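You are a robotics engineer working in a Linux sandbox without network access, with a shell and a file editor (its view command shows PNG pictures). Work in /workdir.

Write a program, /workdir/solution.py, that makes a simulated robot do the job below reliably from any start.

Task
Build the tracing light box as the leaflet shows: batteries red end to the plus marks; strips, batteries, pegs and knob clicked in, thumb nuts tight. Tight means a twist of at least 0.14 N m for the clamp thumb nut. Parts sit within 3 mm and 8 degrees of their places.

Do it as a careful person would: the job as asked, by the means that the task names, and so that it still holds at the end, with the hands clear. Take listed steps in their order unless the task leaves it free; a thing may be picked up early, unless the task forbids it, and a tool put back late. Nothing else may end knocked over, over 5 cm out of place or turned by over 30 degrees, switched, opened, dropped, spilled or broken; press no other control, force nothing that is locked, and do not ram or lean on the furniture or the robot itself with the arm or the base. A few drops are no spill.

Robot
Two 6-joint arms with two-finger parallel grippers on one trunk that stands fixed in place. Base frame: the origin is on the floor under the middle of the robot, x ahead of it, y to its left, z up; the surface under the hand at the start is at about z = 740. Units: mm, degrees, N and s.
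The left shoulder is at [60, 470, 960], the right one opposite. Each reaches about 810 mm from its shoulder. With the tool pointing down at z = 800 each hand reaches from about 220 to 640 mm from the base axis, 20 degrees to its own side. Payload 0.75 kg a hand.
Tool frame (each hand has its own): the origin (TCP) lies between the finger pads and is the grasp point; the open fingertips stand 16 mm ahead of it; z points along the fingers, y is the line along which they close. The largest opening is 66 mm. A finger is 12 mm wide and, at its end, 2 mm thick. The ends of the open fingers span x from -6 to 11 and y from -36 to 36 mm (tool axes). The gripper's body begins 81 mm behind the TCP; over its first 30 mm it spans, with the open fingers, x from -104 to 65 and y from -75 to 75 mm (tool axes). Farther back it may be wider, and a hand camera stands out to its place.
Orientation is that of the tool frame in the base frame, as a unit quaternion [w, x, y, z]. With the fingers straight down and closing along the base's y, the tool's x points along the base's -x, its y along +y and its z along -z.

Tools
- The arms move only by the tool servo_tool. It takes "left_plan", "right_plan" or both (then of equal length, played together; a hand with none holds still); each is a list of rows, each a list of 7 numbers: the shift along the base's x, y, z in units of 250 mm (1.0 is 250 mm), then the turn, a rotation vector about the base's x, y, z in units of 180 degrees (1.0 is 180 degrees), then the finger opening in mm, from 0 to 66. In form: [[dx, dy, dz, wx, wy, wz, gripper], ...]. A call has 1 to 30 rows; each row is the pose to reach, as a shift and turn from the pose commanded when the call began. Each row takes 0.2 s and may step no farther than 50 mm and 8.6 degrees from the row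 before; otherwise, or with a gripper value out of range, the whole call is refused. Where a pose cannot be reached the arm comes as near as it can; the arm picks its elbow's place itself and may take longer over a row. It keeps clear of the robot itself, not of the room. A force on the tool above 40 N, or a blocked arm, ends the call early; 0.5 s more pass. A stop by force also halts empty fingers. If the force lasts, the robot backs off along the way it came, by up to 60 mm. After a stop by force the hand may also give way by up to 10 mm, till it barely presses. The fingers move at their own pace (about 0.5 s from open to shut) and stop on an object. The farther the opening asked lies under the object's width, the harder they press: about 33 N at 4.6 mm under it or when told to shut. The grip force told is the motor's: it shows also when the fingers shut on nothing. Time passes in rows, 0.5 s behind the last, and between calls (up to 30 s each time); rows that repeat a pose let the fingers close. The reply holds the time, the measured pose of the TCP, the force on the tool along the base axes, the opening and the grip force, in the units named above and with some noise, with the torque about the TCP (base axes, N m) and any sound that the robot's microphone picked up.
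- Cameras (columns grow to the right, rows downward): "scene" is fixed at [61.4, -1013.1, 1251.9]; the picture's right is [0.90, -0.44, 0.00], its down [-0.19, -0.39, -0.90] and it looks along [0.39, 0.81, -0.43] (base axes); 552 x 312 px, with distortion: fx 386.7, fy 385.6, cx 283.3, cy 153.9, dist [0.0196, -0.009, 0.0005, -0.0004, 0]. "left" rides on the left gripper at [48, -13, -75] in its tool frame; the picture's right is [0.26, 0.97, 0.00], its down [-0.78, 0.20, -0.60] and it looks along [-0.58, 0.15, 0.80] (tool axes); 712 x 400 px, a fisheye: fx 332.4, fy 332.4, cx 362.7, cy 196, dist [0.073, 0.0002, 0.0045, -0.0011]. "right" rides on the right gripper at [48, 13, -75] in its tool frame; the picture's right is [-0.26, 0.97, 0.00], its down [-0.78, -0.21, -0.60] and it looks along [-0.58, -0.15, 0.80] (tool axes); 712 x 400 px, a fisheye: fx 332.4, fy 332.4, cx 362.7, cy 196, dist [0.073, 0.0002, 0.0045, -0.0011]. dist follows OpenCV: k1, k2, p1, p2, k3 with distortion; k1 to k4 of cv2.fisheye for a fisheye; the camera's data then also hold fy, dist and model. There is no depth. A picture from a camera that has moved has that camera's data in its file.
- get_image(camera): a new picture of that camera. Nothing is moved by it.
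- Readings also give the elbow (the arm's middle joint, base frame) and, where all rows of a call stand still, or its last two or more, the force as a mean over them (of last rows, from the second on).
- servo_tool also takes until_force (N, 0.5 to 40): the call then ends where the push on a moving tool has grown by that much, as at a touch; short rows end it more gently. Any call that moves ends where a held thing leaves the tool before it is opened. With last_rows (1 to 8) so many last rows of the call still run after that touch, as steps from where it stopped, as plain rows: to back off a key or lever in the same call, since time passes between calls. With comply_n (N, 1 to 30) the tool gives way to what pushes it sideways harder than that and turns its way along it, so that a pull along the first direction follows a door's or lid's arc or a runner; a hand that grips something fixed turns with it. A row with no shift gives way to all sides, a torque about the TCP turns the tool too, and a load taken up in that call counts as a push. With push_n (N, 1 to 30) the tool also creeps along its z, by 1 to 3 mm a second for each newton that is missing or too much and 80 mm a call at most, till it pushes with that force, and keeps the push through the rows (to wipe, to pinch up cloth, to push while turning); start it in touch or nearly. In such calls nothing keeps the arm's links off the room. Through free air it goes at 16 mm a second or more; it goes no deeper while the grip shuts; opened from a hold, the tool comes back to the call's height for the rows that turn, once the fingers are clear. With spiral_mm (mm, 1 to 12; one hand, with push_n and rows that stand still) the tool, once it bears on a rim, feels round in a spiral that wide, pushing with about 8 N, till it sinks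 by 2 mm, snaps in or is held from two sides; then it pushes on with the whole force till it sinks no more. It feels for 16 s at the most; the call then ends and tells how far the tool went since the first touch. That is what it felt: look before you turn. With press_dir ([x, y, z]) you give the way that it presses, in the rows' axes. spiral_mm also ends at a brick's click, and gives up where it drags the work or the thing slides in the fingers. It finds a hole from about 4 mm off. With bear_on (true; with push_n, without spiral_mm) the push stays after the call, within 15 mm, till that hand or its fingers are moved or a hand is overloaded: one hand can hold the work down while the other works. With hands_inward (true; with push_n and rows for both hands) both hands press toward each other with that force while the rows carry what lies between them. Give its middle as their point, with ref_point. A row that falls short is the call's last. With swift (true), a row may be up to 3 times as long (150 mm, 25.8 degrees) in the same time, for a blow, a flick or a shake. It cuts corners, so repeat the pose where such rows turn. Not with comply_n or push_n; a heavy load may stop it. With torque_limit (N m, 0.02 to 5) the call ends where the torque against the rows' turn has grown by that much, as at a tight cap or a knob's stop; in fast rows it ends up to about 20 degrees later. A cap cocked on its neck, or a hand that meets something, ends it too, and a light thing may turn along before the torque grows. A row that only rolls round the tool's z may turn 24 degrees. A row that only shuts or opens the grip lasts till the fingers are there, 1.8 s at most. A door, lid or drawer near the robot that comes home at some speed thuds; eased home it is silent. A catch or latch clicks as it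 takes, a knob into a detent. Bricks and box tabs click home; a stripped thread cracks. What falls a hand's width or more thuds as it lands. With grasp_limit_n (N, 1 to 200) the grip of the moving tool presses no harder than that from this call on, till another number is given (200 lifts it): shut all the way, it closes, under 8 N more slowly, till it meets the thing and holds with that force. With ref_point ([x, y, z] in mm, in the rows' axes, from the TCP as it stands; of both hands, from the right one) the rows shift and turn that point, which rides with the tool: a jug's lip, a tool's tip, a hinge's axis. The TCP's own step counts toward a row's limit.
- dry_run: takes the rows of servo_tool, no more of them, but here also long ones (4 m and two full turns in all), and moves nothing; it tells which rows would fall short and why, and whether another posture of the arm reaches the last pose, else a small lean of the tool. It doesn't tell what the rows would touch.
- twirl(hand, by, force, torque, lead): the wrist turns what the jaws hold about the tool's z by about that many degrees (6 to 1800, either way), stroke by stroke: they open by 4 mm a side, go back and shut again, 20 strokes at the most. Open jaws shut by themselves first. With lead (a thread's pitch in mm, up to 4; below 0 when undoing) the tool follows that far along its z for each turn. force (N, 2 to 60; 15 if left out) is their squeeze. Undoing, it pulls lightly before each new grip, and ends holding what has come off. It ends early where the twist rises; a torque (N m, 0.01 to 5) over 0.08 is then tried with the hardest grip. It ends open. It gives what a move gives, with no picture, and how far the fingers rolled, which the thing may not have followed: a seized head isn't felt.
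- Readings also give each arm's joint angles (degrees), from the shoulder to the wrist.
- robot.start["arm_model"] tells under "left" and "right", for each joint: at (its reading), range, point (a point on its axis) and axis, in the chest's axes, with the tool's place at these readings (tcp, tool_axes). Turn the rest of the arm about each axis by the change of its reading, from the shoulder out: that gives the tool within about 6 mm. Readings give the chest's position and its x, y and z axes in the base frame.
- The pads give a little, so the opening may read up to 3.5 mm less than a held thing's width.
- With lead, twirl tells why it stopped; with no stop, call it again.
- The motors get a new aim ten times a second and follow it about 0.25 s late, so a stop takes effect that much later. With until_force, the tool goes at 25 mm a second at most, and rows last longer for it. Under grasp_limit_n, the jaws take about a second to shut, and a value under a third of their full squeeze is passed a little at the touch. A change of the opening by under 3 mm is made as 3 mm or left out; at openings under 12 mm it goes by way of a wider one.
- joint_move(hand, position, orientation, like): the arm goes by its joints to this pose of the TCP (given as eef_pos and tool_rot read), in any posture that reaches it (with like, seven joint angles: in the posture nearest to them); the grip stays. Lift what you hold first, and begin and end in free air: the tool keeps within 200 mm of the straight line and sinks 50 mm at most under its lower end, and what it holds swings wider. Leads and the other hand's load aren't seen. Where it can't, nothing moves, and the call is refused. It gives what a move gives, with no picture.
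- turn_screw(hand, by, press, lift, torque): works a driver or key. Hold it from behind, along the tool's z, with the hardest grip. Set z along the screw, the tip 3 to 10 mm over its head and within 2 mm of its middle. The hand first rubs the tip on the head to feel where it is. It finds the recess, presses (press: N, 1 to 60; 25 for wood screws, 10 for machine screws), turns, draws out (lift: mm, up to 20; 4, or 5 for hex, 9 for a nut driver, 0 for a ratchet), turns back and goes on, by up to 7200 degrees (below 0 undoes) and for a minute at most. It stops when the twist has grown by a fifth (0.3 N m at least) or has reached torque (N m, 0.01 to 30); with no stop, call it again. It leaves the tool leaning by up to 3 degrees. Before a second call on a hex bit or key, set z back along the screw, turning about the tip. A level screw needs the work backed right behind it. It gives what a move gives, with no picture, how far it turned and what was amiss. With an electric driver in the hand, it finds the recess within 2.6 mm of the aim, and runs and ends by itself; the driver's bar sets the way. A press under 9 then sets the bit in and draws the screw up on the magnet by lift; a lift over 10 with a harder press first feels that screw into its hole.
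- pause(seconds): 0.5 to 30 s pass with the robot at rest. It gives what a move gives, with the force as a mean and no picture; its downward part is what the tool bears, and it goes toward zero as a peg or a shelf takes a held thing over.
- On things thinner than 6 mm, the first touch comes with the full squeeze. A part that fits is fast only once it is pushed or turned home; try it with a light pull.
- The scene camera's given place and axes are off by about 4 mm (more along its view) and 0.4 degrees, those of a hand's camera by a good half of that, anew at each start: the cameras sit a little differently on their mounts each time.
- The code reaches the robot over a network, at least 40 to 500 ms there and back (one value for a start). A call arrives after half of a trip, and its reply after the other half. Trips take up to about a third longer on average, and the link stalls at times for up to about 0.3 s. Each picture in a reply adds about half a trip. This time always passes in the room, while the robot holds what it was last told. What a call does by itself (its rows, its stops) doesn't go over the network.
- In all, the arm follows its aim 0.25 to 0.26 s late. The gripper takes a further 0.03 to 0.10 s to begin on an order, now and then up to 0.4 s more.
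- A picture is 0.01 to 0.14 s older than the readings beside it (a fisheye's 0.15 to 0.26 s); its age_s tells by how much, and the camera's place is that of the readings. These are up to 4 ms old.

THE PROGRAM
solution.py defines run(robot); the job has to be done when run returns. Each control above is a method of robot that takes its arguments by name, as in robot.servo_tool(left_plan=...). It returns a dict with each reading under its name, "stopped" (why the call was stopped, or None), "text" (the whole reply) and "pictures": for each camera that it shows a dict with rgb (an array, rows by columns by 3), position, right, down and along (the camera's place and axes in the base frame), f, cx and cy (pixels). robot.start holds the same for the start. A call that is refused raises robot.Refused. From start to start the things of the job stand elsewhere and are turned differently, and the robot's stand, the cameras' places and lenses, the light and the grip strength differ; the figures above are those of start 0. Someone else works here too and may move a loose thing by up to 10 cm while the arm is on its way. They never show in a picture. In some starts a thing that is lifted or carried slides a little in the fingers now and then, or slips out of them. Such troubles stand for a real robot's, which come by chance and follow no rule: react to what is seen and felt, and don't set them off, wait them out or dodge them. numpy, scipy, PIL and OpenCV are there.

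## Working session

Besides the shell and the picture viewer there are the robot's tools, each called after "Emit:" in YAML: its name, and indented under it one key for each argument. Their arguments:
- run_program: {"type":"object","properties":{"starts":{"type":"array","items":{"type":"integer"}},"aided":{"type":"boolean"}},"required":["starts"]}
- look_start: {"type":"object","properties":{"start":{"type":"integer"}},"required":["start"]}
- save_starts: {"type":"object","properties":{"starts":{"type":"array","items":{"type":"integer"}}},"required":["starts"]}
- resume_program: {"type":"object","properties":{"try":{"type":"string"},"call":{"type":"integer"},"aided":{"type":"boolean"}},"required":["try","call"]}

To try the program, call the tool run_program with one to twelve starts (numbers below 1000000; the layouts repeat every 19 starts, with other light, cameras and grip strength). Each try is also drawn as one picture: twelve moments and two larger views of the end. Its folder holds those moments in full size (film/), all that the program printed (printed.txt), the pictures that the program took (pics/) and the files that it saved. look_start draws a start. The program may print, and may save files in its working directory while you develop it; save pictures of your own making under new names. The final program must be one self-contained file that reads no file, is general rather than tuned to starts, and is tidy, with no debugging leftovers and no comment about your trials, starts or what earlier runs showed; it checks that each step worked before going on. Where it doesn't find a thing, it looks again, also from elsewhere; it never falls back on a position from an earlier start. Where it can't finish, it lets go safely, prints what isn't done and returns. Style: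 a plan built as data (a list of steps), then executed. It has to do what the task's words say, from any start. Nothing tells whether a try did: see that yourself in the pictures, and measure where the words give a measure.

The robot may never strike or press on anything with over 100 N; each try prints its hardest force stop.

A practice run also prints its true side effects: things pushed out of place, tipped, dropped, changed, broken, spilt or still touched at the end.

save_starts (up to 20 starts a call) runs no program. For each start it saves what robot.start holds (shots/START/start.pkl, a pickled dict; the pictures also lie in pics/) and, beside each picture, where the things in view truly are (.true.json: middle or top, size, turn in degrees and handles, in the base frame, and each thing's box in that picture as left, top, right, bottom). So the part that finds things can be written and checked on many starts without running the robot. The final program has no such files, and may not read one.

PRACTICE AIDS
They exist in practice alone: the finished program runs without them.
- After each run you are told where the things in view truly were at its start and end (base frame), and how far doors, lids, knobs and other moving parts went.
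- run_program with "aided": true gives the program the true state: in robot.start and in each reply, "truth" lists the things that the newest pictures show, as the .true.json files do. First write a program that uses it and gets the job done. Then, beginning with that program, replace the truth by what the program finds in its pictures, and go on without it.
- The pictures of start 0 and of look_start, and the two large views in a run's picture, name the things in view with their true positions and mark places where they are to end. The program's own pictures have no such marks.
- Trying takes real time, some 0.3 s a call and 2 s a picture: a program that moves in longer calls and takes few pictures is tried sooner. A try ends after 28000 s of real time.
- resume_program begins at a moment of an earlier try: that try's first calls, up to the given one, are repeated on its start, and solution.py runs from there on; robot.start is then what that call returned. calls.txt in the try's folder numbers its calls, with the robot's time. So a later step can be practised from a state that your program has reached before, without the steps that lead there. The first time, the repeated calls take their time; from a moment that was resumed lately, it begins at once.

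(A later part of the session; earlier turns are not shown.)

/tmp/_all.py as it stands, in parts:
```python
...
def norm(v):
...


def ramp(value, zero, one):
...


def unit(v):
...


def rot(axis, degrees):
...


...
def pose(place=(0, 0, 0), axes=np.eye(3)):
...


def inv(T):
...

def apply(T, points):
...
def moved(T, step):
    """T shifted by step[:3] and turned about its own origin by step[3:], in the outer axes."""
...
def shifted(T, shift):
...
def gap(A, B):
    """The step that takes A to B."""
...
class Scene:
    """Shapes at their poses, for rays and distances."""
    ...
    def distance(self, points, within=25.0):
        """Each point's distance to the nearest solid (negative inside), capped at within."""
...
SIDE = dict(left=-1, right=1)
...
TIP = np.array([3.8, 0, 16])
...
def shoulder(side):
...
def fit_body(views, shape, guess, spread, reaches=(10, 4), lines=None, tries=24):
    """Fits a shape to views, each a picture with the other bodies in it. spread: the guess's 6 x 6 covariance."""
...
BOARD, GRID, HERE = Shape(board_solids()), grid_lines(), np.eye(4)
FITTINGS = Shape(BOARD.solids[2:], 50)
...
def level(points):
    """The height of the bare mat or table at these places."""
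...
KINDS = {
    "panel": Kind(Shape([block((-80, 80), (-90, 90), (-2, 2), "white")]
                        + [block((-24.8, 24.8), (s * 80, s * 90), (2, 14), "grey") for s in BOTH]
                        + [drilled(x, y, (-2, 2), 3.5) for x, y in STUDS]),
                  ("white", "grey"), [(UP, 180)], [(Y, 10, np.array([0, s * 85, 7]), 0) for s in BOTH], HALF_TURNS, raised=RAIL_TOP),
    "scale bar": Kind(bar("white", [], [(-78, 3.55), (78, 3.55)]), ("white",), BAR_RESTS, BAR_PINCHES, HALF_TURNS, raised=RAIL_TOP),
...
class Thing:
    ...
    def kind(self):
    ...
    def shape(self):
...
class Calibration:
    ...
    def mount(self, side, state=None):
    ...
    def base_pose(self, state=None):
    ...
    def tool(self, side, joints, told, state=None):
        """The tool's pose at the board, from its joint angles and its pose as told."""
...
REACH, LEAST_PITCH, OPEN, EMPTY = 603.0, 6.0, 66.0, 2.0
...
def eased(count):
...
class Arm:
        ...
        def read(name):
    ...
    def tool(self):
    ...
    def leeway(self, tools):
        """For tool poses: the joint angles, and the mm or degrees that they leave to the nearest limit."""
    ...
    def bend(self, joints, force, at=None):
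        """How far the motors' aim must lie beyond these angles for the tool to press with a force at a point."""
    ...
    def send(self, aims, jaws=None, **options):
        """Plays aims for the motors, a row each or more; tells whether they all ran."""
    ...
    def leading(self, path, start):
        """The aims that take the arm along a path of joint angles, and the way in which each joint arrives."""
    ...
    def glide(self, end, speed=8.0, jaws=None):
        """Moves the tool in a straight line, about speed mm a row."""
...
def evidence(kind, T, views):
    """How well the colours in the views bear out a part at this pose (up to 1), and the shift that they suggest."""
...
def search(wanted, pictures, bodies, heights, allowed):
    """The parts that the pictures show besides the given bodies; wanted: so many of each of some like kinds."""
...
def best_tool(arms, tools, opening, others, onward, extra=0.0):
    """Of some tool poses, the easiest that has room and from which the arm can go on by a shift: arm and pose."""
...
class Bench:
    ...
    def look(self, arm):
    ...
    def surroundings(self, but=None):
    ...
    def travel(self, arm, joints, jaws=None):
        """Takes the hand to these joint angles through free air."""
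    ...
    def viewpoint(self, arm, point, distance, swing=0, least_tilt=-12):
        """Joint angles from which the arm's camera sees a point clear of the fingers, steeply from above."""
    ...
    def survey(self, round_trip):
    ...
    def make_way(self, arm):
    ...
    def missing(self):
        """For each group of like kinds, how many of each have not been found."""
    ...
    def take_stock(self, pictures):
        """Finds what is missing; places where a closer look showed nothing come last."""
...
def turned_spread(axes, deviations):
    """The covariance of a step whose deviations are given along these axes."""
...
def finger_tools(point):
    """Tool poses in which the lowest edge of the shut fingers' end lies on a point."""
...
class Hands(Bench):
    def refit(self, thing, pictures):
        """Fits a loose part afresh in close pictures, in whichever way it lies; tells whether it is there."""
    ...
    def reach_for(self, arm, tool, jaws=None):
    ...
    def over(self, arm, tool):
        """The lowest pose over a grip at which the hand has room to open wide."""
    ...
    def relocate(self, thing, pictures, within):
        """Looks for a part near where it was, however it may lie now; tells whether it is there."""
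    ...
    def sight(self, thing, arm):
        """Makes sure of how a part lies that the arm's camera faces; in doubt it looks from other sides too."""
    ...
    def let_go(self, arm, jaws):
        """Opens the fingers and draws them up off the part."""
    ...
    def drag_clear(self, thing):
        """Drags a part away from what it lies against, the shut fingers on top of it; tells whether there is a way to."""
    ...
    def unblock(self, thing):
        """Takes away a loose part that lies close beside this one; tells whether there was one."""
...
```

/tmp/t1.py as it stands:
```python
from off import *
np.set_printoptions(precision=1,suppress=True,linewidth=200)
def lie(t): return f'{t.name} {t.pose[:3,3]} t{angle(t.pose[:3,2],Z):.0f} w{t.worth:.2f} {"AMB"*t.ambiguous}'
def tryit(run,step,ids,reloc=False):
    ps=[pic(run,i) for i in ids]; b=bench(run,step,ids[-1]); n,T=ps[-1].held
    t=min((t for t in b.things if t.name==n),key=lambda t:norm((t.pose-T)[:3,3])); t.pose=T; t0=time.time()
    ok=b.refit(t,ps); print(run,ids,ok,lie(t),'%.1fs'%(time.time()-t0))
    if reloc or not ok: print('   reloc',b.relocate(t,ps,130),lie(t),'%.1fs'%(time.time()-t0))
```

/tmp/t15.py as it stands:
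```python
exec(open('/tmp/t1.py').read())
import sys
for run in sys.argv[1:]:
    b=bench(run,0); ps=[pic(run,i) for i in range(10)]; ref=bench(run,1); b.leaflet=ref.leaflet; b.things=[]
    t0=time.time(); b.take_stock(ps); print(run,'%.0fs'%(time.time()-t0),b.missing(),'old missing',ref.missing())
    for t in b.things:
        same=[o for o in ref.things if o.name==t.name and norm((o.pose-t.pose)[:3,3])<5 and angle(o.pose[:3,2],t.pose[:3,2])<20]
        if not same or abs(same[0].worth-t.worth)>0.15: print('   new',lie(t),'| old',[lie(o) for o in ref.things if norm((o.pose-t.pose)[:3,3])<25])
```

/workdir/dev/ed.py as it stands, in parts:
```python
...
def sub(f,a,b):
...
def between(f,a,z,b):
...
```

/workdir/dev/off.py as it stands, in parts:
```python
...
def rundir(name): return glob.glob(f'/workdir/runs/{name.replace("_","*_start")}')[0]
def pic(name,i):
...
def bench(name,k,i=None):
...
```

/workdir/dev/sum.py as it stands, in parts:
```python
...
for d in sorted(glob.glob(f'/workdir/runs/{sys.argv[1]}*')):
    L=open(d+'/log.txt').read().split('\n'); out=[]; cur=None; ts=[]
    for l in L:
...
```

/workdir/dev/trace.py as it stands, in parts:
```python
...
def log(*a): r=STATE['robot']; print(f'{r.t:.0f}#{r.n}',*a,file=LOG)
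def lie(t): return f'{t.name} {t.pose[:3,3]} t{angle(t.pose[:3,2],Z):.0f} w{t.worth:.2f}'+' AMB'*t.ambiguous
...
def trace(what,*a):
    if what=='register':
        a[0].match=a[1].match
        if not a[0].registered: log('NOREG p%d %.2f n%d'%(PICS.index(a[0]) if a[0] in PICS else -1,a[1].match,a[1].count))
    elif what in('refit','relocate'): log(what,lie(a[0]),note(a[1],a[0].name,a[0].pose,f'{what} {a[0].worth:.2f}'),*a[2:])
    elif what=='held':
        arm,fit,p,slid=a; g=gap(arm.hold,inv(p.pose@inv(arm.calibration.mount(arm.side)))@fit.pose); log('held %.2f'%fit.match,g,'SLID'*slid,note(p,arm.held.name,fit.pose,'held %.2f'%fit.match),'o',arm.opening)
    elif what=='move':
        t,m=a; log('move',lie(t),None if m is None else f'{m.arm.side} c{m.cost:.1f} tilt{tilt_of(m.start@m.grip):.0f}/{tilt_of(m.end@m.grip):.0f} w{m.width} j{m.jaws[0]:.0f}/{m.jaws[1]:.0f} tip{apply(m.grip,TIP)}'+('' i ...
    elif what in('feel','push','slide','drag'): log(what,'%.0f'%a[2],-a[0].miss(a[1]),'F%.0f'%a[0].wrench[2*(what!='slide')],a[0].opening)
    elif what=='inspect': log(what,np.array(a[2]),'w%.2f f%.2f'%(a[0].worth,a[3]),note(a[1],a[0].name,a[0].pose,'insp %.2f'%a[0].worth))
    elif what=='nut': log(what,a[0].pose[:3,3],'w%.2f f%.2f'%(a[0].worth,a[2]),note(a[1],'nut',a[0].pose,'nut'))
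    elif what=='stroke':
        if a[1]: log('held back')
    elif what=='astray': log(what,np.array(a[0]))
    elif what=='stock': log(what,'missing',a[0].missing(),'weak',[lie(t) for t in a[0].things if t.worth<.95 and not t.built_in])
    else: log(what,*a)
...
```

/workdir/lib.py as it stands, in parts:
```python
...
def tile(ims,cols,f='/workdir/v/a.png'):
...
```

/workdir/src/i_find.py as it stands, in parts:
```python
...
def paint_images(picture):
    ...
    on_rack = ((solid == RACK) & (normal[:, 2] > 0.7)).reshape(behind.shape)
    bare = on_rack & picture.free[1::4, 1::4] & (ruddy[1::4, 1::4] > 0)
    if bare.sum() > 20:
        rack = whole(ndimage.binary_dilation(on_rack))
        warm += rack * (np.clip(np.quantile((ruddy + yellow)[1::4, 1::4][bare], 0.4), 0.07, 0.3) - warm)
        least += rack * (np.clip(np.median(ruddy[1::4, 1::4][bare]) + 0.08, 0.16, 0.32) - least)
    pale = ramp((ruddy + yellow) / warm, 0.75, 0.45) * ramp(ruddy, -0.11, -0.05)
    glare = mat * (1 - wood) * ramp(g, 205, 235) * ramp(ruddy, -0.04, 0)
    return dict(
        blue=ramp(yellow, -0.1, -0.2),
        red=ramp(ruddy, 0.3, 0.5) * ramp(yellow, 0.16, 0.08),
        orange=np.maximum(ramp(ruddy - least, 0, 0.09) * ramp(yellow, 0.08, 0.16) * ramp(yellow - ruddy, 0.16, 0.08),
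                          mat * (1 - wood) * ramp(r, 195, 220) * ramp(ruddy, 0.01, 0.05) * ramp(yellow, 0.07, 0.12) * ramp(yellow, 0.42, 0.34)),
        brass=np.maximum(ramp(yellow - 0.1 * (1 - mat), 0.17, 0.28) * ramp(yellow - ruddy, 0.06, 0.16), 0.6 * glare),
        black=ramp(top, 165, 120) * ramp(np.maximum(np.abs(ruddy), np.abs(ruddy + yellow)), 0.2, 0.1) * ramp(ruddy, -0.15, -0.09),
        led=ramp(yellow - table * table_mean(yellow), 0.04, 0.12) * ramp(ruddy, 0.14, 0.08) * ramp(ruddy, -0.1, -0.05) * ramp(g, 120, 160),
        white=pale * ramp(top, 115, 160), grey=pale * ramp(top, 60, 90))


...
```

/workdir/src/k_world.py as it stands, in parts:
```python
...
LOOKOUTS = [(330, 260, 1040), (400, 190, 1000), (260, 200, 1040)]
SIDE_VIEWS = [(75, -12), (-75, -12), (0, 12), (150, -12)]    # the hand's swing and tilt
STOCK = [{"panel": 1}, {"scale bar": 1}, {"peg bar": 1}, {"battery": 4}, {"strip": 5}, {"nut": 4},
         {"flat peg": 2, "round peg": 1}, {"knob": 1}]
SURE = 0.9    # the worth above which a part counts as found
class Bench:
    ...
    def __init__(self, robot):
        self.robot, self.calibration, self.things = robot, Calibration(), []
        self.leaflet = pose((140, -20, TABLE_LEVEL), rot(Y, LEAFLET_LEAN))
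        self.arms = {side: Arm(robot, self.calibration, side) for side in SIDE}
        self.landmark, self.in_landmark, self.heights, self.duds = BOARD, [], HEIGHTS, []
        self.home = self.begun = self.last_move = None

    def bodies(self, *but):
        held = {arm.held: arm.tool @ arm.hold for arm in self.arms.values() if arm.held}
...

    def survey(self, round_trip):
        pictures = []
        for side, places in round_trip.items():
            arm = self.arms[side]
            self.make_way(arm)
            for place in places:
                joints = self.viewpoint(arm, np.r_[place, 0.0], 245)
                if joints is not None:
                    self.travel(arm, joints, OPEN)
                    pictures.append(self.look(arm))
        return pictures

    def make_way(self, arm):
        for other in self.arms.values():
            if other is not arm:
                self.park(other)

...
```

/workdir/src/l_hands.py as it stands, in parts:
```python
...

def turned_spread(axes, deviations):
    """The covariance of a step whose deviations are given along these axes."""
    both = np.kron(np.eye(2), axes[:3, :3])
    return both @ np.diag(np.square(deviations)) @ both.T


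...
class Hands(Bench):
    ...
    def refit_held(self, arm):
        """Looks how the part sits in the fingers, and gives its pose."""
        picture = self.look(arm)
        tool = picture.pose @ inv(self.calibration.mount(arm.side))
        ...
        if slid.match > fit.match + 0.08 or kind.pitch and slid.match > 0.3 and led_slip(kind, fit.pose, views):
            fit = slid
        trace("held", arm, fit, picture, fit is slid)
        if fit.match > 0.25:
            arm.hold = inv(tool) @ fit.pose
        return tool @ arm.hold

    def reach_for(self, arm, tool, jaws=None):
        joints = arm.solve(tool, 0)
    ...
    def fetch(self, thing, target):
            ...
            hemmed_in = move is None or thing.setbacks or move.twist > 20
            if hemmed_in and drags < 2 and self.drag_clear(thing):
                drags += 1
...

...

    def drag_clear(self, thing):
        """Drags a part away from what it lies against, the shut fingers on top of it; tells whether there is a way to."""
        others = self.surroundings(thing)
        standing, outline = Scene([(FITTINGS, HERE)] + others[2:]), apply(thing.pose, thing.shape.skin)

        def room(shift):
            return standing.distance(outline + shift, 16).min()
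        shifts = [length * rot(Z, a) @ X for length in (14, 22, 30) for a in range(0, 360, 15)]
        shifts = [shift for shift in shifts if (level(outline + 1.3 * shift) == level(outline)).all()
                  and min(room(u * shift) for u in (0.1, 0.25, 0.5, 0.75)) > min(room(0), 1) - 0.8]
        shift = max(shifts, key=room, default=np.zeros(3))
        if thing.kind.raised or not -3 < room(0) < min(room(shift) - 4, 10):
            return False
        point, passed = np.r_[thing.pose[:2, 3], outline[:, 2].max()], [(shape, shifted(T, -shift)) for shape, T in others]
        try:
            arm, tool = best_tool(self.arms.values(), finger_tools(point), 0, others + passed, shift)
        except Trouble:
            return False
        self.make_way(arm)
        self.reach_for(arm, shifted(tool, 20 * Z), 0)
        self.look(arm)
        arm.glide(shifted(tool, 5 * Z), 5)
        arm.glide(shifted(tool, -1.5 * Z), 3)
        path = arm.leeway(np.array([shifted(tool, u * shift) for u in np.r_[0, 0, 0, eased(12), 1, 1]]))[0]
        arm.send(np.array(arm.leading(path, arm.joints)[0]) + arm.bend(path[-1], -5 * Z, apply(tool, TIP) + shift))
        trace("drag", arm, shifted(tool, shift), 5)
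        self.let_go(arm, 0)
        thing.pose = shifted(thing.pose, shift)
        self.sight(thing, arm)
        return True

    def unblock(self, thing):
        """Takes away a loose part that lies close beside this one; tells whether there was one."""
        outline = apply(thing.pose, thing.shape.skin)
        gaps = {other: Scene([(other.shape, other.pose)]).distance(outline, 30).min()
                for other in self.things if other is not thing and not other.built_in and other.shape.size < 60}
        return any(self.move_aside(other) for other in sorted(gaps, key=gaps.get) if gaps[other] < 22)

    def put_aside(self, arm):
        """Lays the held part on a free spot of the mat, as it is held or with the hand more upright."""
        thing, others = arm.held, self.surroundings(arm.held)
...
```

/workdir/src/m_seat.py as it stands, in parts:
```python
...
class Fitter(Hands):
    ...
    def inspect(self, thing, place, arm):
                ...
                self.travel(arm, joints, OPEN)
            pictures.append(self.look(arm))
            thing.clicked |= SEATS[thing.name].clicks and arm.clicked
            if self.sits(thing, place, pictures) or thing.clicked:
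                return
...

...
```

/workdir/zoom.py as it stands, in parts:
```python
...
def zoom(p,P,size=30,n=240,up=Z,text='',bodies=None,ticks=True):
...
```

View /workdir/v/b.png

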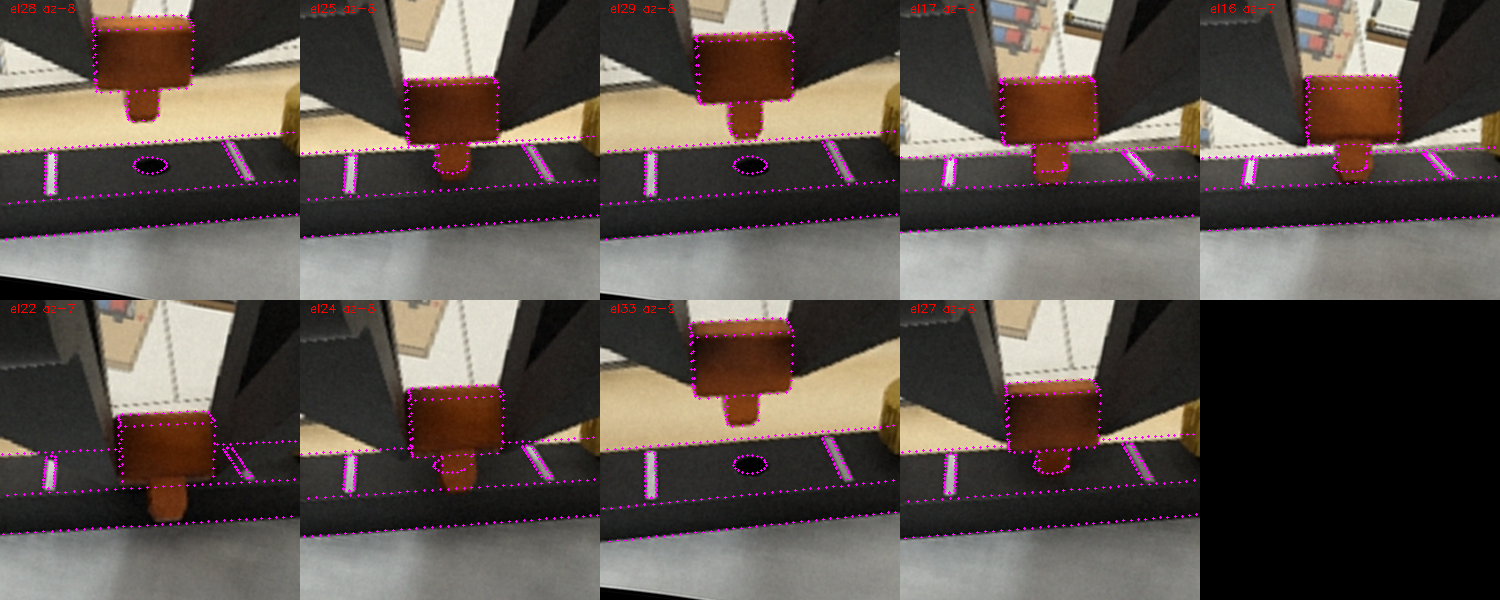

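View /workdir/v/a.png

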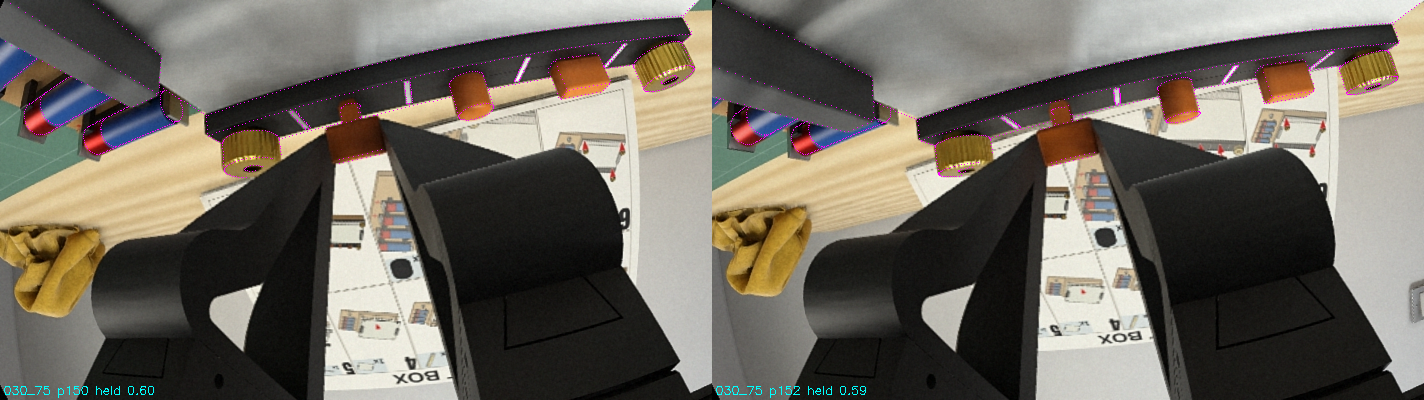

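```bash
cd /workdir && cat > /tmp/t24.py <<'E'
exec(open('/tmp/t1.py').read())
from zoom import *
import re,sys
ims=[]
for run in sys.argv[1:]:
  step=None
  for line in open(rundir(run)+'/log.txt'):
    if '=====' in line: step=int(line.split()[2])
    m=re.search(r' held .* p(\d+) ',line)
    if not m or step not in (18,19,20): continue
    i=int(m[1]); p=pic(run,i); n,T=p.held; kind=KINDS[n]
    if not 45<T[2,3]<58: continue
    b=bench(run,step,i); tool=p.pose@inv(b.calibration.mount(p.reading[0]))
    views=[(p,[(BOARD,HERE)]+[(KINDS[q].shape,U) for q,U in p.bodies if q!=n or abs(U[2,3]-47.3)<.01])]
    out=[]
    for a in (0,-30,-15,15,30):
        G=moved(T,np.r_[0,0,0,a*tool[:3,1]])
        f=fit_body(views,kind.shape,G,turned_spread(tool,(1.5,.3,1.5,.4,5,.6)),(10,5,3),None,20)
        e=evidence(kind,f.pose,views)[0]
        out.append((f.match+e,f,e))
    k=int(np.argmax([o[0] for o in out]))
    print(run,i,'z%.1f'%T[2,3],' | '.join('%+3.0f %.2f %.2f z%.1f'%(gap(T,f.pose)[3:]@tool[:3,1],f.match,e,apply(f.pose,[0,0,-12.7])[2])+'*'*(j==k) for j,(_,f,e) in enumerate(out)),'gain %.2f'%(out[k][0]-out[0][0]))
    im=zoom(p,T[:3,3]-5*Z,45,200,ticks=False,bodies=[(kind.shape,out[k][1].pose)]); cv2.putText(im,f'{run} {i} {k} {out[k][0]-out[0][0]:.2f}',(3,190),0,.45,(0,255,255),1); ims.append(im)
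tile(ims[:40],8)
E
./py /tmp/t24.py 030_75 030_64 029_58 030_73 030_67 030_72
```

```text
030_75 135 z51.1  -1 0.74 0.90 z38.4* | -26 0.48 0.90 z39.3 |  -9 0.50 0.90 z38.1 | +12 0.37 0.89 z39.1 | +31 0.35 0.81 z40.2 gain 0.00
030_75 143 z50.2  -1 0.62 0.93 z37.3* | -21 0.46 0.94 z39.4 | -14 0.48 0.93 z38.3 | +11 0.50 0.94 z37.8 | +29 0.35 0.90 z39.1 gain 0.00
030_75 150 z52.1  -0 0.58 0.90 z39.3 | -32 0.49 0.86 z39.8 | -17 0.37 0.87 z39.3 | +16 0.61 0.93 z40.6* | +27 0.53 0.93 z41.3 gain 0.06
030_75 152 z53.1  +0 0.57 0.88 z40.4 | -35 0.43 0.85 z42.4 | -15 0.40 0.85 z40.2 | +19 0.65 0.93 z41.4* | +26 0.53 0.91 z41.5 gain 0.14
030_75 153 z52.9  -2 0.49 0.87 z40.4 | -24 0.44 0.88 z42.5 | -17 0.44 0.87 z41.5 |  +8 0.47 0.91 z40.7 | +41 0.56 0.92 z41.8* gain 0.12
030_75 155 z46.7  -1 0.48 0.73 z34.0 | -32 0.40 0.68 z36.2 | -14 0.43 0.71 z34.2 | +16 0.60 0.76 z35.4 | +29 0.54 0.87 z35.9* gain 0.20
030_75 157 z50.9  -0 0.46 0.85 z38.2 | -30 0.37 0.84 z40.2 | -11 0.44 0.83 z38.2 | +18 0.58 0.88 z39.8* | +30 0.49 0.92 z40.2 gain 0.15
030_75 168 z51.7  +1 0.56 0.94 z38.9 | -25 0.46 0.92 z40.5 | -17 0.48 0.92 z39.4 |  +6 0.56 0.94 z39.2* | +38 0.42 0.94 z41.7 gain 0.00
030_64 169 z50.0  -3 0.61 0.64 z36.4* | -29 0.37 0.61 z38.0 | -13 0.54 0.62 z35.9 |  +5 0.59 0.64 z38.3 | +30 0.24 0.66 z37.8 gain 0.00
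030_64 178 z54.8  -1 0.46 0.90 z42.4 | -36 0.54 0.96 z43.7 | -20 0.58 0.95 z44.0* |  +4 0.47 0.88 z43.8 | +28 0.30 0.50 z43.2 gain 0.17
030_64 187 z51.8  -2 0.53 0.92 z39.2* | -18 0.35 0.95 z40.7 |  -3 0.51 0.93 z39.4 | +12 0.45 0.94 z39.8 | +29 0.31 0.88 z39.8 gain 0.00
030_64 196 z52.2  -1 0.54 0.93 z39.5* | -21 0.40 0.95 z41.4 | -13 0.46 0.93 z40.4 | +12 0.46 0.94 z39.9 | +29 0.39 0.90 z41.0 gain 0.00
030_64 197 z48.1  -0 0.51 0.67 z35.6* | -31 0.30 0.77 z39.8 |  -2 0.47 0.67 z35.8 | +17 0.36 0.66 z35.7 | +27 0.35 0.66 z36.6 gain 0.00
030_64 198 z49.4  +0 0.53 0.71 z36.7* | -32 0.32 0.79 z40.8 |  -2 0.50 0.71 z36.7 | +18 0.43 0.70 z37.1 | +32 0.53 0.69 z38.4 gain 0.00
030_64 199 z48.1  -0 0.60 0.64 z35.3* | -30 0.33 0.69 z38.0 |  -1 0.58 0.64 z35.3 | +17 0.52 0.64 z36.3 | +21 0.47 0.65 z37.0 gain 0.00
029_58 199 z52.2  +2 0.58 0.90 z39.9* | -30 0.29 0.87 z39.8 | -13 0.38 0.87 z38.8 | +15 0.46 0.87 z40.4 | +32 0.36 0.87 z40.8 gain 0.00
029_58 209 z53.5  +0 0.56 0.91 z40.9* | -27 0.44 0.86 z41.5 |  -8 0.48 0.88 z40.5 | +13 0.47 0.94 z41.1 | +33 0.40 0.90 z43.9 gain 0.00
029_58 210 z53.2  -1 0.56 0.88 z40.3* | -25 0.44 0.89 z42.3 |  -4 0.49 0.89 z40.6 |  +9 0.49 0.93 z40.9 | +32 0.39 0.93 z42.2 gain 0.00
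029_58 212 z52.8  +0 0.46 0.88 z40.0 | -36 0.49 0.89 z41.3 | -18 0.37 0.86 z40.3 | +15 0.54 0.94 z40.2 | +27 0.55 0.93 z40.3* gain 0.15
029_58 213 z52.8  +0 0.49 0.87 z40.1 | -35 0.51 0.89 z41.4 | -16 0.34 0.86 z40.4 | +19 0.65 0.94 z40.0* | +27 0.60 0.94 z40.2 gain 0.23
029_58 215 z52.6  +0 0.52 0.86 z39.9 | -35 0.41 0.88 z41.1 | -16 0.37 0.84 z40.0 | +17 0.57 0.94 z39.9 | +26 0.59 0.95 z40.2* gain 0.15
029_58 222 z52.0  -5 0.57 0.80 z40.3* | -29 0.31 0.56 z40.2 |  -6 0.56 0.80 z40.1 | +20 0.51 0.79 z40.0 | +21 0.49 0.78 z39.4 gain 0.00
029_58 229 z50.9  -2 0.57 0.93 z37.7* | -29 0.46 0.92 z39.7 | -21 0.46 0.91 z38.6 |  +9 0.51 0.94 z38.7 | +33 0.46 0.93 z40.3 gain 0.00
030_73 152 z51.8  +1 0.46 0.90 z39.2 | -29 0.17 0.85 z38.8 | -12 0.28 0.85 z38.6 | +14 0.66 0.89 z39.6* | +22 0.36 0.84 z39.7 gain 0.19
030_73 159 z51.6  -2 0.55 0.93 z39.0* | -20 0.39 0.93 z40.9 | -16 0.39 0.93 z40.3 | +11 0.38 0.94 z39.2 | +29 0.32 0.89 z40.2 gain 0.00
030_73 226 z51.2  -0 0.56 0.89 z38.3 | -30 0.33 0.75 z40.5 |  -6 0.57 0.89 z39.0 |  +0 0.57 0.90 z38.6* | +31 0.38 0.62 z40.6 gain 0.01
030_67 128 z51.9  +2 0.66 0.91 z39.5* | -27 0.28 0.88 z39.2 | -13 0.40 0.90 z38.6 | +16 0.48 0.86 z40.2 | +31 0.32 0.85 z40.7 gain 0.00
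030_67 132 z51.9  -1 0.62 0.92 z39.2 | -30 0.30 0.80 z41.2 |  -8 0.44 0.94 z37.9 |  +0 0.62 0.93 z39.5* | +32 0.16 0.48 z40.1 gain 0.00
030_67 142 z52.2  -0 0.76 0.94 z39.6* | -30 0.40 0.77 z40.8 |  -9 0.58 0.94 z37.4 |  +1 0.70 0.94 z39.8 | +32 0.18 0.51 z40.5 gain 0.00
030_72 143 z51.5  +1 0.51 0.82 z39.1 | -28 0.27 0.84 z39.5 |  -7 0.37 0.83 z39.0 |  +2 0.55 0.81 z39.2* | +33 0.23 0.75 z40.6 gain 0.04
030_72 147 z53.3  +1 0.69 0.95 z41.6 | -31 0.37 0.76 z41.8 |  -7 0.69 0.95 z38.8* |  +1 0.66 0.95 z41.8 | +28 0.31 0.72 z43.3 gain 0.01
030_72 151 z51.7  +1 0.51 0.93 z39.0 | -20 0.40 0.84 z40.3 | -12 0.37 0.88 z39.2 | +12 0.59 0.92 z38.9* | +30 0.29 0.83 z41.2 gain 0.07
```

View /workdir/v/a.png

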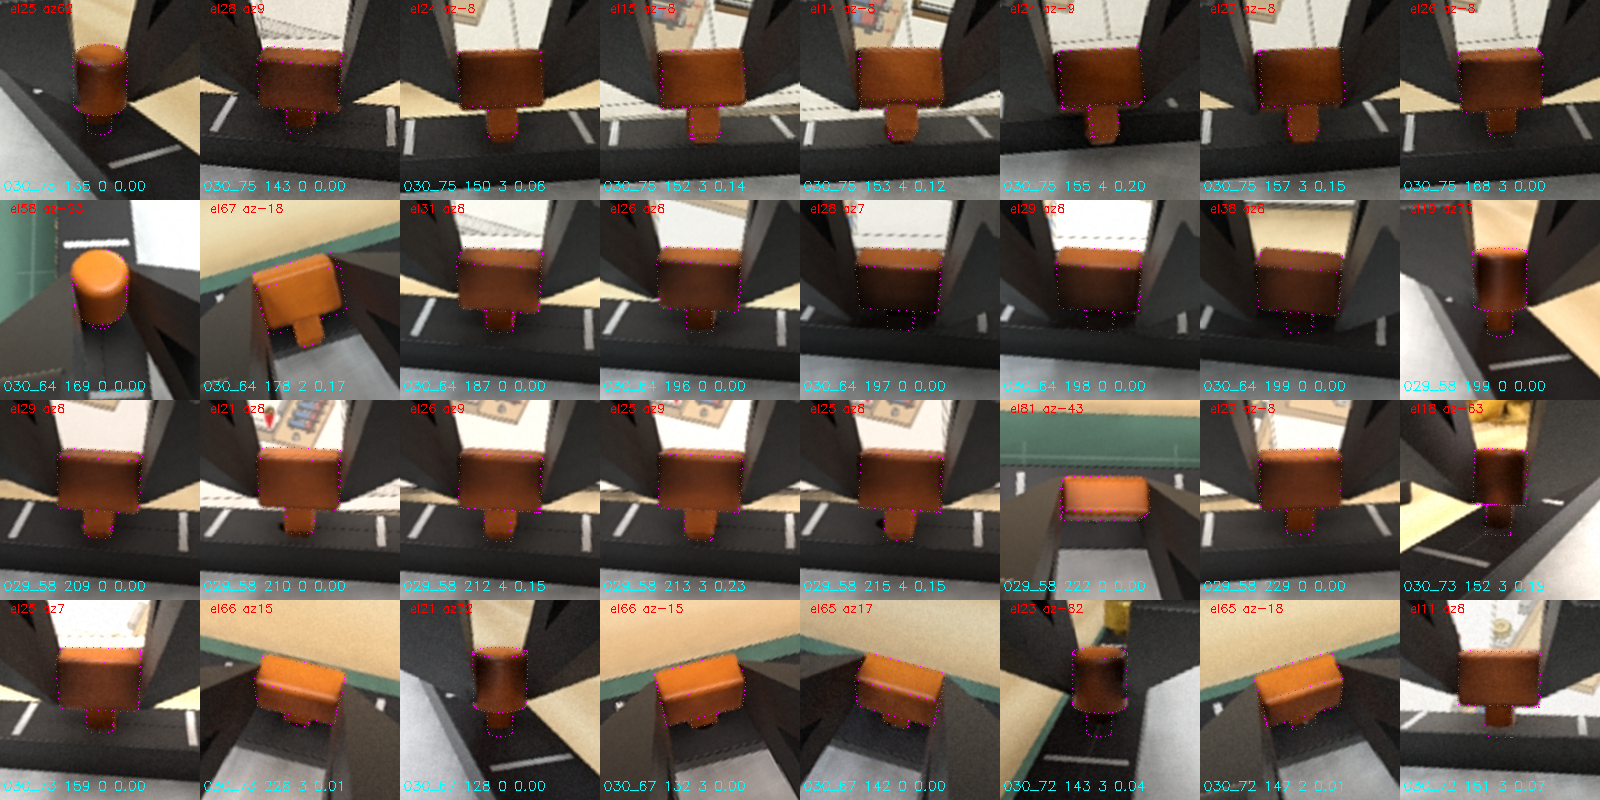

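```bash
cd /workdir && sed -i 's/if not 45<T\[2,3\]<58: continue/if 45<T[2,3]<58: continue/' /tmp/t24.py && ./py /tmp/t24.py 030_75 030_64 029_58 030_73 030_67 030_72 | awk '{print $1,$2,$3,$NF}' | paste - - - - -
```

```text
030_75 131 z25.2 0.00	030_75 134 z63.7 0.00	030_75 139 z24.3 0.01	030_75 142 z60.2 0.00	030_75 146 z22.0 0.00
030_75 149 z64.7 0.00	030_75 151 z61.3 0.06	030_75 154 z59.6 0.05	030_75 156 z61.3 0.00	030_75 164 z23.7 0.00
030_75 167 z64.8 0.01	030_64 165 z24.9 0.07	030_64 168 z61.8 0.00	030_64 174 z22.5 0.00	030_64 177 z62.7 0.00
030_64 179 z58.7 0.17	030_64 180 z84.9 0.07	030_64 183 z20.2 0.00	030_64 186 z61.9 0.00	030_64 192 z23.4 0.05
030_64 195 z62.2 0.00	029_58 198 z62.9 0.00	029_58 202 z23.0 0.12	029_58 208 z62.9 0.00	029_58 211 z61.1 0.00
029_58 214 z66.3 0.19	029_58 221 z62.7 0.00	029_58 225 z22.9 0.01	029_58 228 z65.3 0.01	030_73 151 z64.7 0.00
030_73 155 z22.9 0.05	030_73 158 z62.7 0.00	030_73 222 z23.8 0.00	030_73 225 z63.2 0.00	030_67 127 z60.3 0.00
030_67 131 z61.2 0.02	030_67 135 z24.9 0.00	030_67 138 z22.2 0.02	030_67 141 z62.7 0.00	030_72 139 z25.2 0.00
030_72 142 z62.2 0.00	030_72 146 z59.5 0.00	030_72 150 z64.0 0.03		
```

View /workdir/v/a.png

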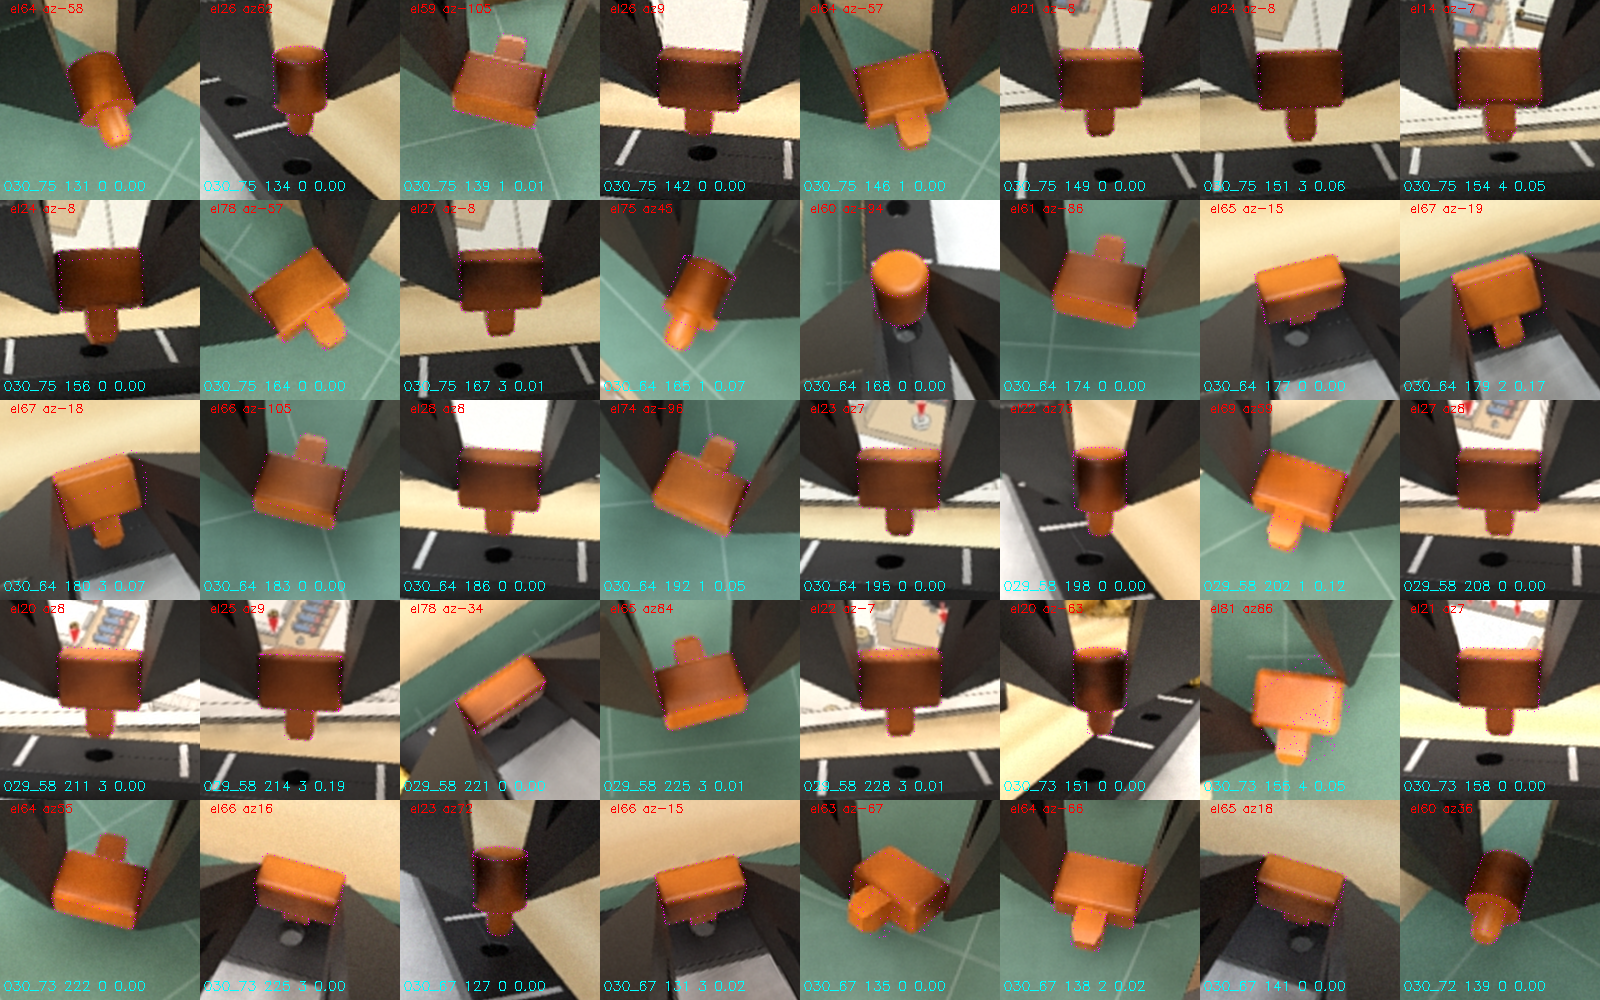

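```bash
cd /workdir && cp -r src bak/src_030 && cat dev/ed.py && cat > /tmp/e.py <<'E'
from ed import *
sub('l_hands','''            fit = slid
        trace("held"''','''            fit = slid
        if kind.sockets:
            tipped = [fit_body(views, kind.shape, moved(fit.pose, np.r_[0, 0, 0, by * tool[:3, 1]]),
                               turned_spread(tool, (1.5, 0.3, 1.5, 0.4, 5, 0.6)), (10, 5, 3)) for by in (-30, -15, 15, 30)]
            fit = max([fit] + tipped, key=lambda other: other.match + evidence(kind, other.pose, views)[0] + 0.1 * (other is fit))
            trace("tipped", [other is fit for other in tipped])
        trace("held"''')
sub('l_hands','''                pictures.append(self.look(arm))
                there = self.refit(thing, pictures) or self.relocate(thing, pictures, 130)
        if not there:''','''                newest = self.look(arm)
                pictures = [picture for picture in pictures if picture.registered and newest.registered] + [newest]
                there = self.refit(thing, pictures) or self.relocate(thing, pictures, 130)
        if not there:''')
between('l_hands','    def drag_clear(self, thing):','    def unblock(','''    def drag_clear(self, thing):
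        """Drags a part from what it lies against or from afar, the shut fingers on top of it; tells whether there is a way to."""
        others, planned = self.surroundings(thing), thing.pose
        standing, outline = Scene([(FITTINGS, HERE)] + others[2:]), apply(planned, thing.shape.skin)
        shoulders = apply(self.calibration.base_pose(), [shoulder(side) for side in SIDE])

        def room(shift):
            return standing.distance(outline + shift, 16).min()

        def too_far(shift):
            return max(np.linalg.norm((planned[:3, 3] + shift - shoulders)[:, :2], axis=1).min() - EASY_REACH, 0)
        shifts = [length * rot(Z, a) @ X for length in (14, 22, 30, 55, 80, 110) for a in range(0, 360, 15) if length <= 30 + too_far(0)]
        shifts = [shift for shift in shifts if (level(outline + shift + 8 * unit(shift)) == level(outline)).all()
                  and min(room(u * shift) for u in np.linspace(0.1, 0.9, 9)) > min(room(0), 1) - 0.8]
        shift = max(shifts, key=lambda shift: room(shift) - too_far(shift) / 5, default=np.zeros(3))
        if thing.kind.raised or room(0) < -3 or room(0) > min(room(shift) - 4, 10) and too_far(shift) > too_far(0) - 25:
            return False
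        point, passed = np.r_[planned[:2, 3], outline[:, 2].max()], [(shape, shifted(T, -shift)) for shape, T in others]
        try:
            arm, tool = best_tool(self.arms.values(), finger_tools(point), 0, others + passed, shift)
        except Trouble:
            return False
        self.make_way(arm)
        self.reach_for(arm, self.over(arm, tool), OPEN)
        self.sight(thing, arm)
        if norm(gap(planned, thing.pose)[:3]) > 10:
            return True
        tool = shifted(tool, gap(planned, thing.pose)[:3])
        self.reach_for(arm, shifted(tool, 14 * Z), 0)
        arm.glide(shifted(tool, 5 * Z), 5)
        arm.glide(shifted(tool, -1.5 * Z), 3)
        path = arm.leeway(np.array([shifted(tool, u * shift) for u in np.r_[0, 0, 0, eased(int(norm(shift) / 8) + 9), 1, 1]]))[0]
        arm.send(np.array(arm.leading(path, arm.joints)[0]) + arm.bend(path[-1], -5 * Z, apply(tool, TIP) + shift))
        trace("drag", arm, shifted(tool, shift), 5)
        self.let_go(arm, 0)
        thing.pose = shifted(thing.pose, shift)
        self.sight(thing, arm)
        return True

''')
sub('l_hands','''def turned_spread(''','''EASY_REACH = 580.0    # from a shoulder, seen from above


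def turned_spread(''')
sub('l_hands','if hemmed_in and drags < 2 and','if hemmed_in and drags < 2 + (move is None) and')
sub('i_find','''    return dict(
        blue=''','''    orange = np.maximum(ramp(ruddy - least, 0, 0.09) * ramp(yellow, 0.08, 0.16) * ramp(yellow - ruddy, 0.16, 0.08),
                        mat * (1 - wood) * ramp(r, 195, 220) * ramp(ruddy, 0.01, 0.05) * ramp(yellow, 0.07, 0.12) * ramp(yellow, 0.42, 0.34))
    burnt_out = mat * (1 - wood) * ramp(np.minimum(r, g), 205, 230) * ramp(yellow, 0.03, 0.08)
    return dict(
        blue=''')
between('i_find','        orange=np.maximum(ramp(ruddy - least','        brass=','''        orange=np.maximum(orange, burnt_out * cv2.dilate(cv2.blur(orange, (2, 2)), np.ones((13, 13)))),
''')
sub('i_find','''        black=ramp(top, 165, 120) * ramp(np.maximum(np.abs(ruddy), np.abs(ruddy + yellow)), 0.2, 0.1) * ramp(ruddy, -0.15, -0.09),''',
'''        black=(ramp(top, 165, 120) * ramp(np.maximum(np.abs(ruddy), np.abs(ruddy + yellow)) - 0.2 * ramp(top, 80, 40), 0.2, 0.1)
               * ramp(ruddy, -0.15, -0.09)),''')
sub('k_world','''SIDE_VIEWS = [(75, -12), (-75, -12), (0, 12), (150, -12)]    # the hand's swing and tilt
''','''SIDE_VIEWS = [(75, -12), (-75, -12), (0, 12), (150, -12)]         # the hand's swing and tilt
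SLANTS = [(0, -12), (0, 12), (0, -12), (45, 12), (-45, 12)]       # the same, for one survey after another
''')
sub('k_world','''        self.home = self.begun = self.last_move = None
''','''        self.home = self.begun = self.last_move = None
        self.slants = itertools.cycle(SLANTS)
''')
between('k_world','    def survey(self, round_trip):','    def make_way(','''    def survey(self, round_trip):
        pictures, slant = [], next(self.slants)
        for side, places in round_trip.items():
            arm = self.arms[side]
            self.make_way(arm)
            for place in places:
                views = (self.viewpoint(arm, np.r_[place, 0.0], 245, *way) for way in (slant, SLANTS[0]))
                joints = next((view for view in views if view is not None), None)
                if joints is not None:
                    self.travel(arm, joints, OPEN)
                    pictures.append(self.look(arm))
        return pictures

''')
E
./py /tmp/e.py && sed -i "s/    elif what=='astray'/    elif what=='tipped':\n        if any(a[0]): log(what,(-30,-15,15,30)[a[0].index(True)])\n    elif what=='astray'/" dev/trace.py && python build.py 0-23 && cat > /tmp/t25.py <<'E'
exec(open('/tmp/t1.py').read())
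run='030_73'
b=bench(run,20); print(b.missing())
for ids in (range(161,174),range(174,184)):
    b=bench(run,20); b.take_stock([pic(run,i) for i in ids]); print([lie(t) for t in b.things if not t.built_in])
tryit(run,21,[230]); tryit(run,21,[236]); tryit(run,21,[241]);tryit(run,21,[231,232])
E
./py /tmp/t25.py; sed -i 's/for i in range(10)\]/for i in range(12)]/' /tmp/t15.py; timeout 400 ./py /tmp/t15.py 030_73 030_64 030_67 030_71 030_72 030_75 029_53 029_57 029_58 029_59 029_61 029_62 026_56
```

```text
def path(f): return '/workdir/'+(f if '/' in f else 'src/'+f)+('' if f.endswith('.py') else '.py')
def sub(f,a,b):
    f=path(f); s=open(f).read()
    if a not in s: print('NOT FOUND',f,a[:70]); return
    open(f,'w').write(s.replace(a,b,1))
def between(f,a,z,b):
    f=path(f); s=open(f).read()
    if a not in s: print('NOT FOUND',f,a[:70]); return
    i=s.index(a); j=s.index(z,i+1) if z else len(s); open(f,'w').write(s[:i]+b+s[j:])
[{'flat peg': 1}]
['knob [ 205.5 -118.8   -1.4] t0 w0.89 ', 'flat peg [-219.1  140.8    3.7] t89 w0.96 ']
['knob [ 205.5 -118.8   -1.4] t0 w0.89 ', 'flat peg [-219.2  140.3    5.6] t90 w0.91 ']
030_73 [230] True knob [ 207.2 -119.2   -1.2] t1 w1.33  0.2s
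030_73 [236] True knob [ 205.9 -119.8   -1.5] t1 w1.31  0.2s
030_73 [241] True knob [ 204.4 -120.6   -1.4] t1 w1.38  0.2s
030_73 [231, 232] True knob [ 205.8 -121.2    1. ] t90 w1.12 AMB 0.4s
030_73 18s [] old missing [{'flat peg': 1}]
   new flat peg [-220.7  139.9    5.9] t92 w0.83  | old []
   new knob [ 112.3 -144.4    0.6] t7 w1.11  | old ['knob [ 112.7 -143.6    1.6] t93 w1.12 ']
030_64 22s [{'strip': 1}] old missing [{'strip': 1}]
030_67 12s [] old missing []
   new knob [ -16.9 -419.     1.4] t87 w1.03  | old ['knob [ -15.7 -418.9    1.3] t91 w0.98 ']
030_71 13s [] old missing []
030_72 17s [] old missing []
030_75 12s [] old missing []
029_53 16s [] old missing []
029_57 13s [] old missing []
   new knob [-162.2 -425.5    1.4] t90 w0.96  | old ['knob [-162.5 -426.8    1.3] t92 w0.89 ']
029_58 14s [{'flat peg': 1}] old missing [{'flat peg': 1}]
029_59 17s [] old missing []
029_61 19s [] old missing []
029_62 12s [] old missing []
026_56 14s [] old missing []
   new battery [ 193.3 -356.7   -2.6] t90 w0.96  | old ['battery [ 193.3 -356.8   -2.6] t90 w1.25 ']
   new battery [-118.9 -146.9    6.7] t90 w0.82  | old ['battery [-118.9 -146.9    6.6] t90 w1.31 ']
   new nut [-185.    94.1    6. ] t1 w1.48  | old ['nut [-184.9   94.5    6.1] t1 w1.22 ']
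   new flat peg [-220.9   37.     3.9] t89 w1.02  | old ['flat peg [-221.3   36.5    2.9] t91 w1.24 ']
```

```bash
cd /workdir && for d in runs/02[3-9]_* runs/03*; do s=${d##*start}; [ -f $d/ck2.pkl ] && echo "$((s%19)) $(basename $d | sed 's/_start/_/'):$(grep ===== $d/log.txt | tail -1 | awk '{print $3}')"; done | sort -n | awk '{a[$1]=a[$1]" "$2} END{for(i=0;i<19;i++) print i, a[i]}'; du -sh runs; df -h /workdir | tail -1; python build.py 10-10 030_start71 10
```

```text
0  023_38:23 029_57:23
1  023_20:23 029_58:23
2  023_21:23 029_59:23
3  023_22:10 025_41:23
4  029_61:23
5  023_24:23 029_62:23
6  023_25:18 025_44:23
7  023_45:10 030_64:23
8  023_27:10 025_46:23
9  025_47:23
10  030_67:23
11  025_49:23
12  026_50:23
13  026_51:23
14  030_71:10
15  029_53:14 030_72:23
16  026_54:20 030_73:23
17  026_55:20
18  026_56:12 030_75:23
3.6G	runs
/dev/vda        252G  5.2G   76G   7% /
resume at call 285
```

Emit:
resume_program:
  try: "030_start71"
  call: 285

```text
start 71: the program ran to its end; ended at 1045 s after 110 calls; force stops 0; side effects: none; picture: runs/031_start71/film.png
truly, at the start (base frame, mm): diffuser panel middle [565.0, 265.0, 765.0], turned -90.0 degrees; peg bar middle [435.0, 265.0, 761.0], turned -90.0 degrees; scale bar middle [375.0, 265.0, 761.0], turned -90.0 degrees; battery middle [497.0, -465.0, 747.0], turned -124.0 degrees; battery middle [420.0, -292.0, 756.0], turned 180.0 degrees; battery middle [355.0, -141.0, 756.0], turned -165.0 degrees; battery middle [708.0, -387.0, 747.0], turned -95.0 degrees; led strip middle [739.0, -244.0, 746.0], turned 7.0 degrees; led strip middle [552.0, -185.0, 755.0], turned 134.0 degrees; led strip middle [591.0, -424.0, 746.0], turned 108.0 degrees; led strip middle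 [597.0, -262.0, 755.0], turned -107.0 degrees; led strip middle [430.0, -211.0, 755.0], turned 158.0 degrees; clamp thumb nut middle [451.0, 148.0, 755.0], turned -93.0 degrees; clamp thumb nut middle [446.0, 52.0, 755.0], turned -173.0 degrees; clamp thumb nut middle [437.0, 12.0, 755.0], turned -116.0 degrees; clamp thumb nut middle [427.0, -45.0, 755.0], turned -90.0 degrees
truly, at the end (base frame, mm): diffuser panel middle [492.0, 243.0, 765.0], turned -94.0 degrees; peg bar middle [362.0, 253.0, 761.0], turned -94.0 degrees; battery middle [520.0, -119.0, 770.0], turned -94.0 degrees; battery middle [460.0, -115.0, 770.0], turned -94.0 degrees; battery middle [490.0, -117.0, 771.0], turned -94.0 degrees; battery middle [430.0, -113.0, 770.0], turned -94.0 degrees; led strip middle [460.0, -38.0, 766.0], turned -94.0 degrees; led strip middle [468.0, 78.0, 766.0], turned -94.0 degrees; led strip middle [462.0, -9.0, 766.0], turned 86.0 degrees; led strip middle [464.0, 20.0, 766.0], turned 87.0 degrees; led strip middle [466.0, 49.0, 766.0], turned -94.0 degrees; clamp thumb nut middle [369.0, 135.0, 755.0], turned -97.0 degrees; clamp thumb nut middle [357.0, 39.0, 755.0], turned -176.0 degrees; clamp thumb nut middle [345.0, 0.0, 755.0], turned -120.0 degrees; clamp thumb nut middle [332.0, -57.0, 755.0], turned -94.0 degrees; flat peg middle [302.0, 128.0, 753.0], turned -77.0 degrees
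done
```

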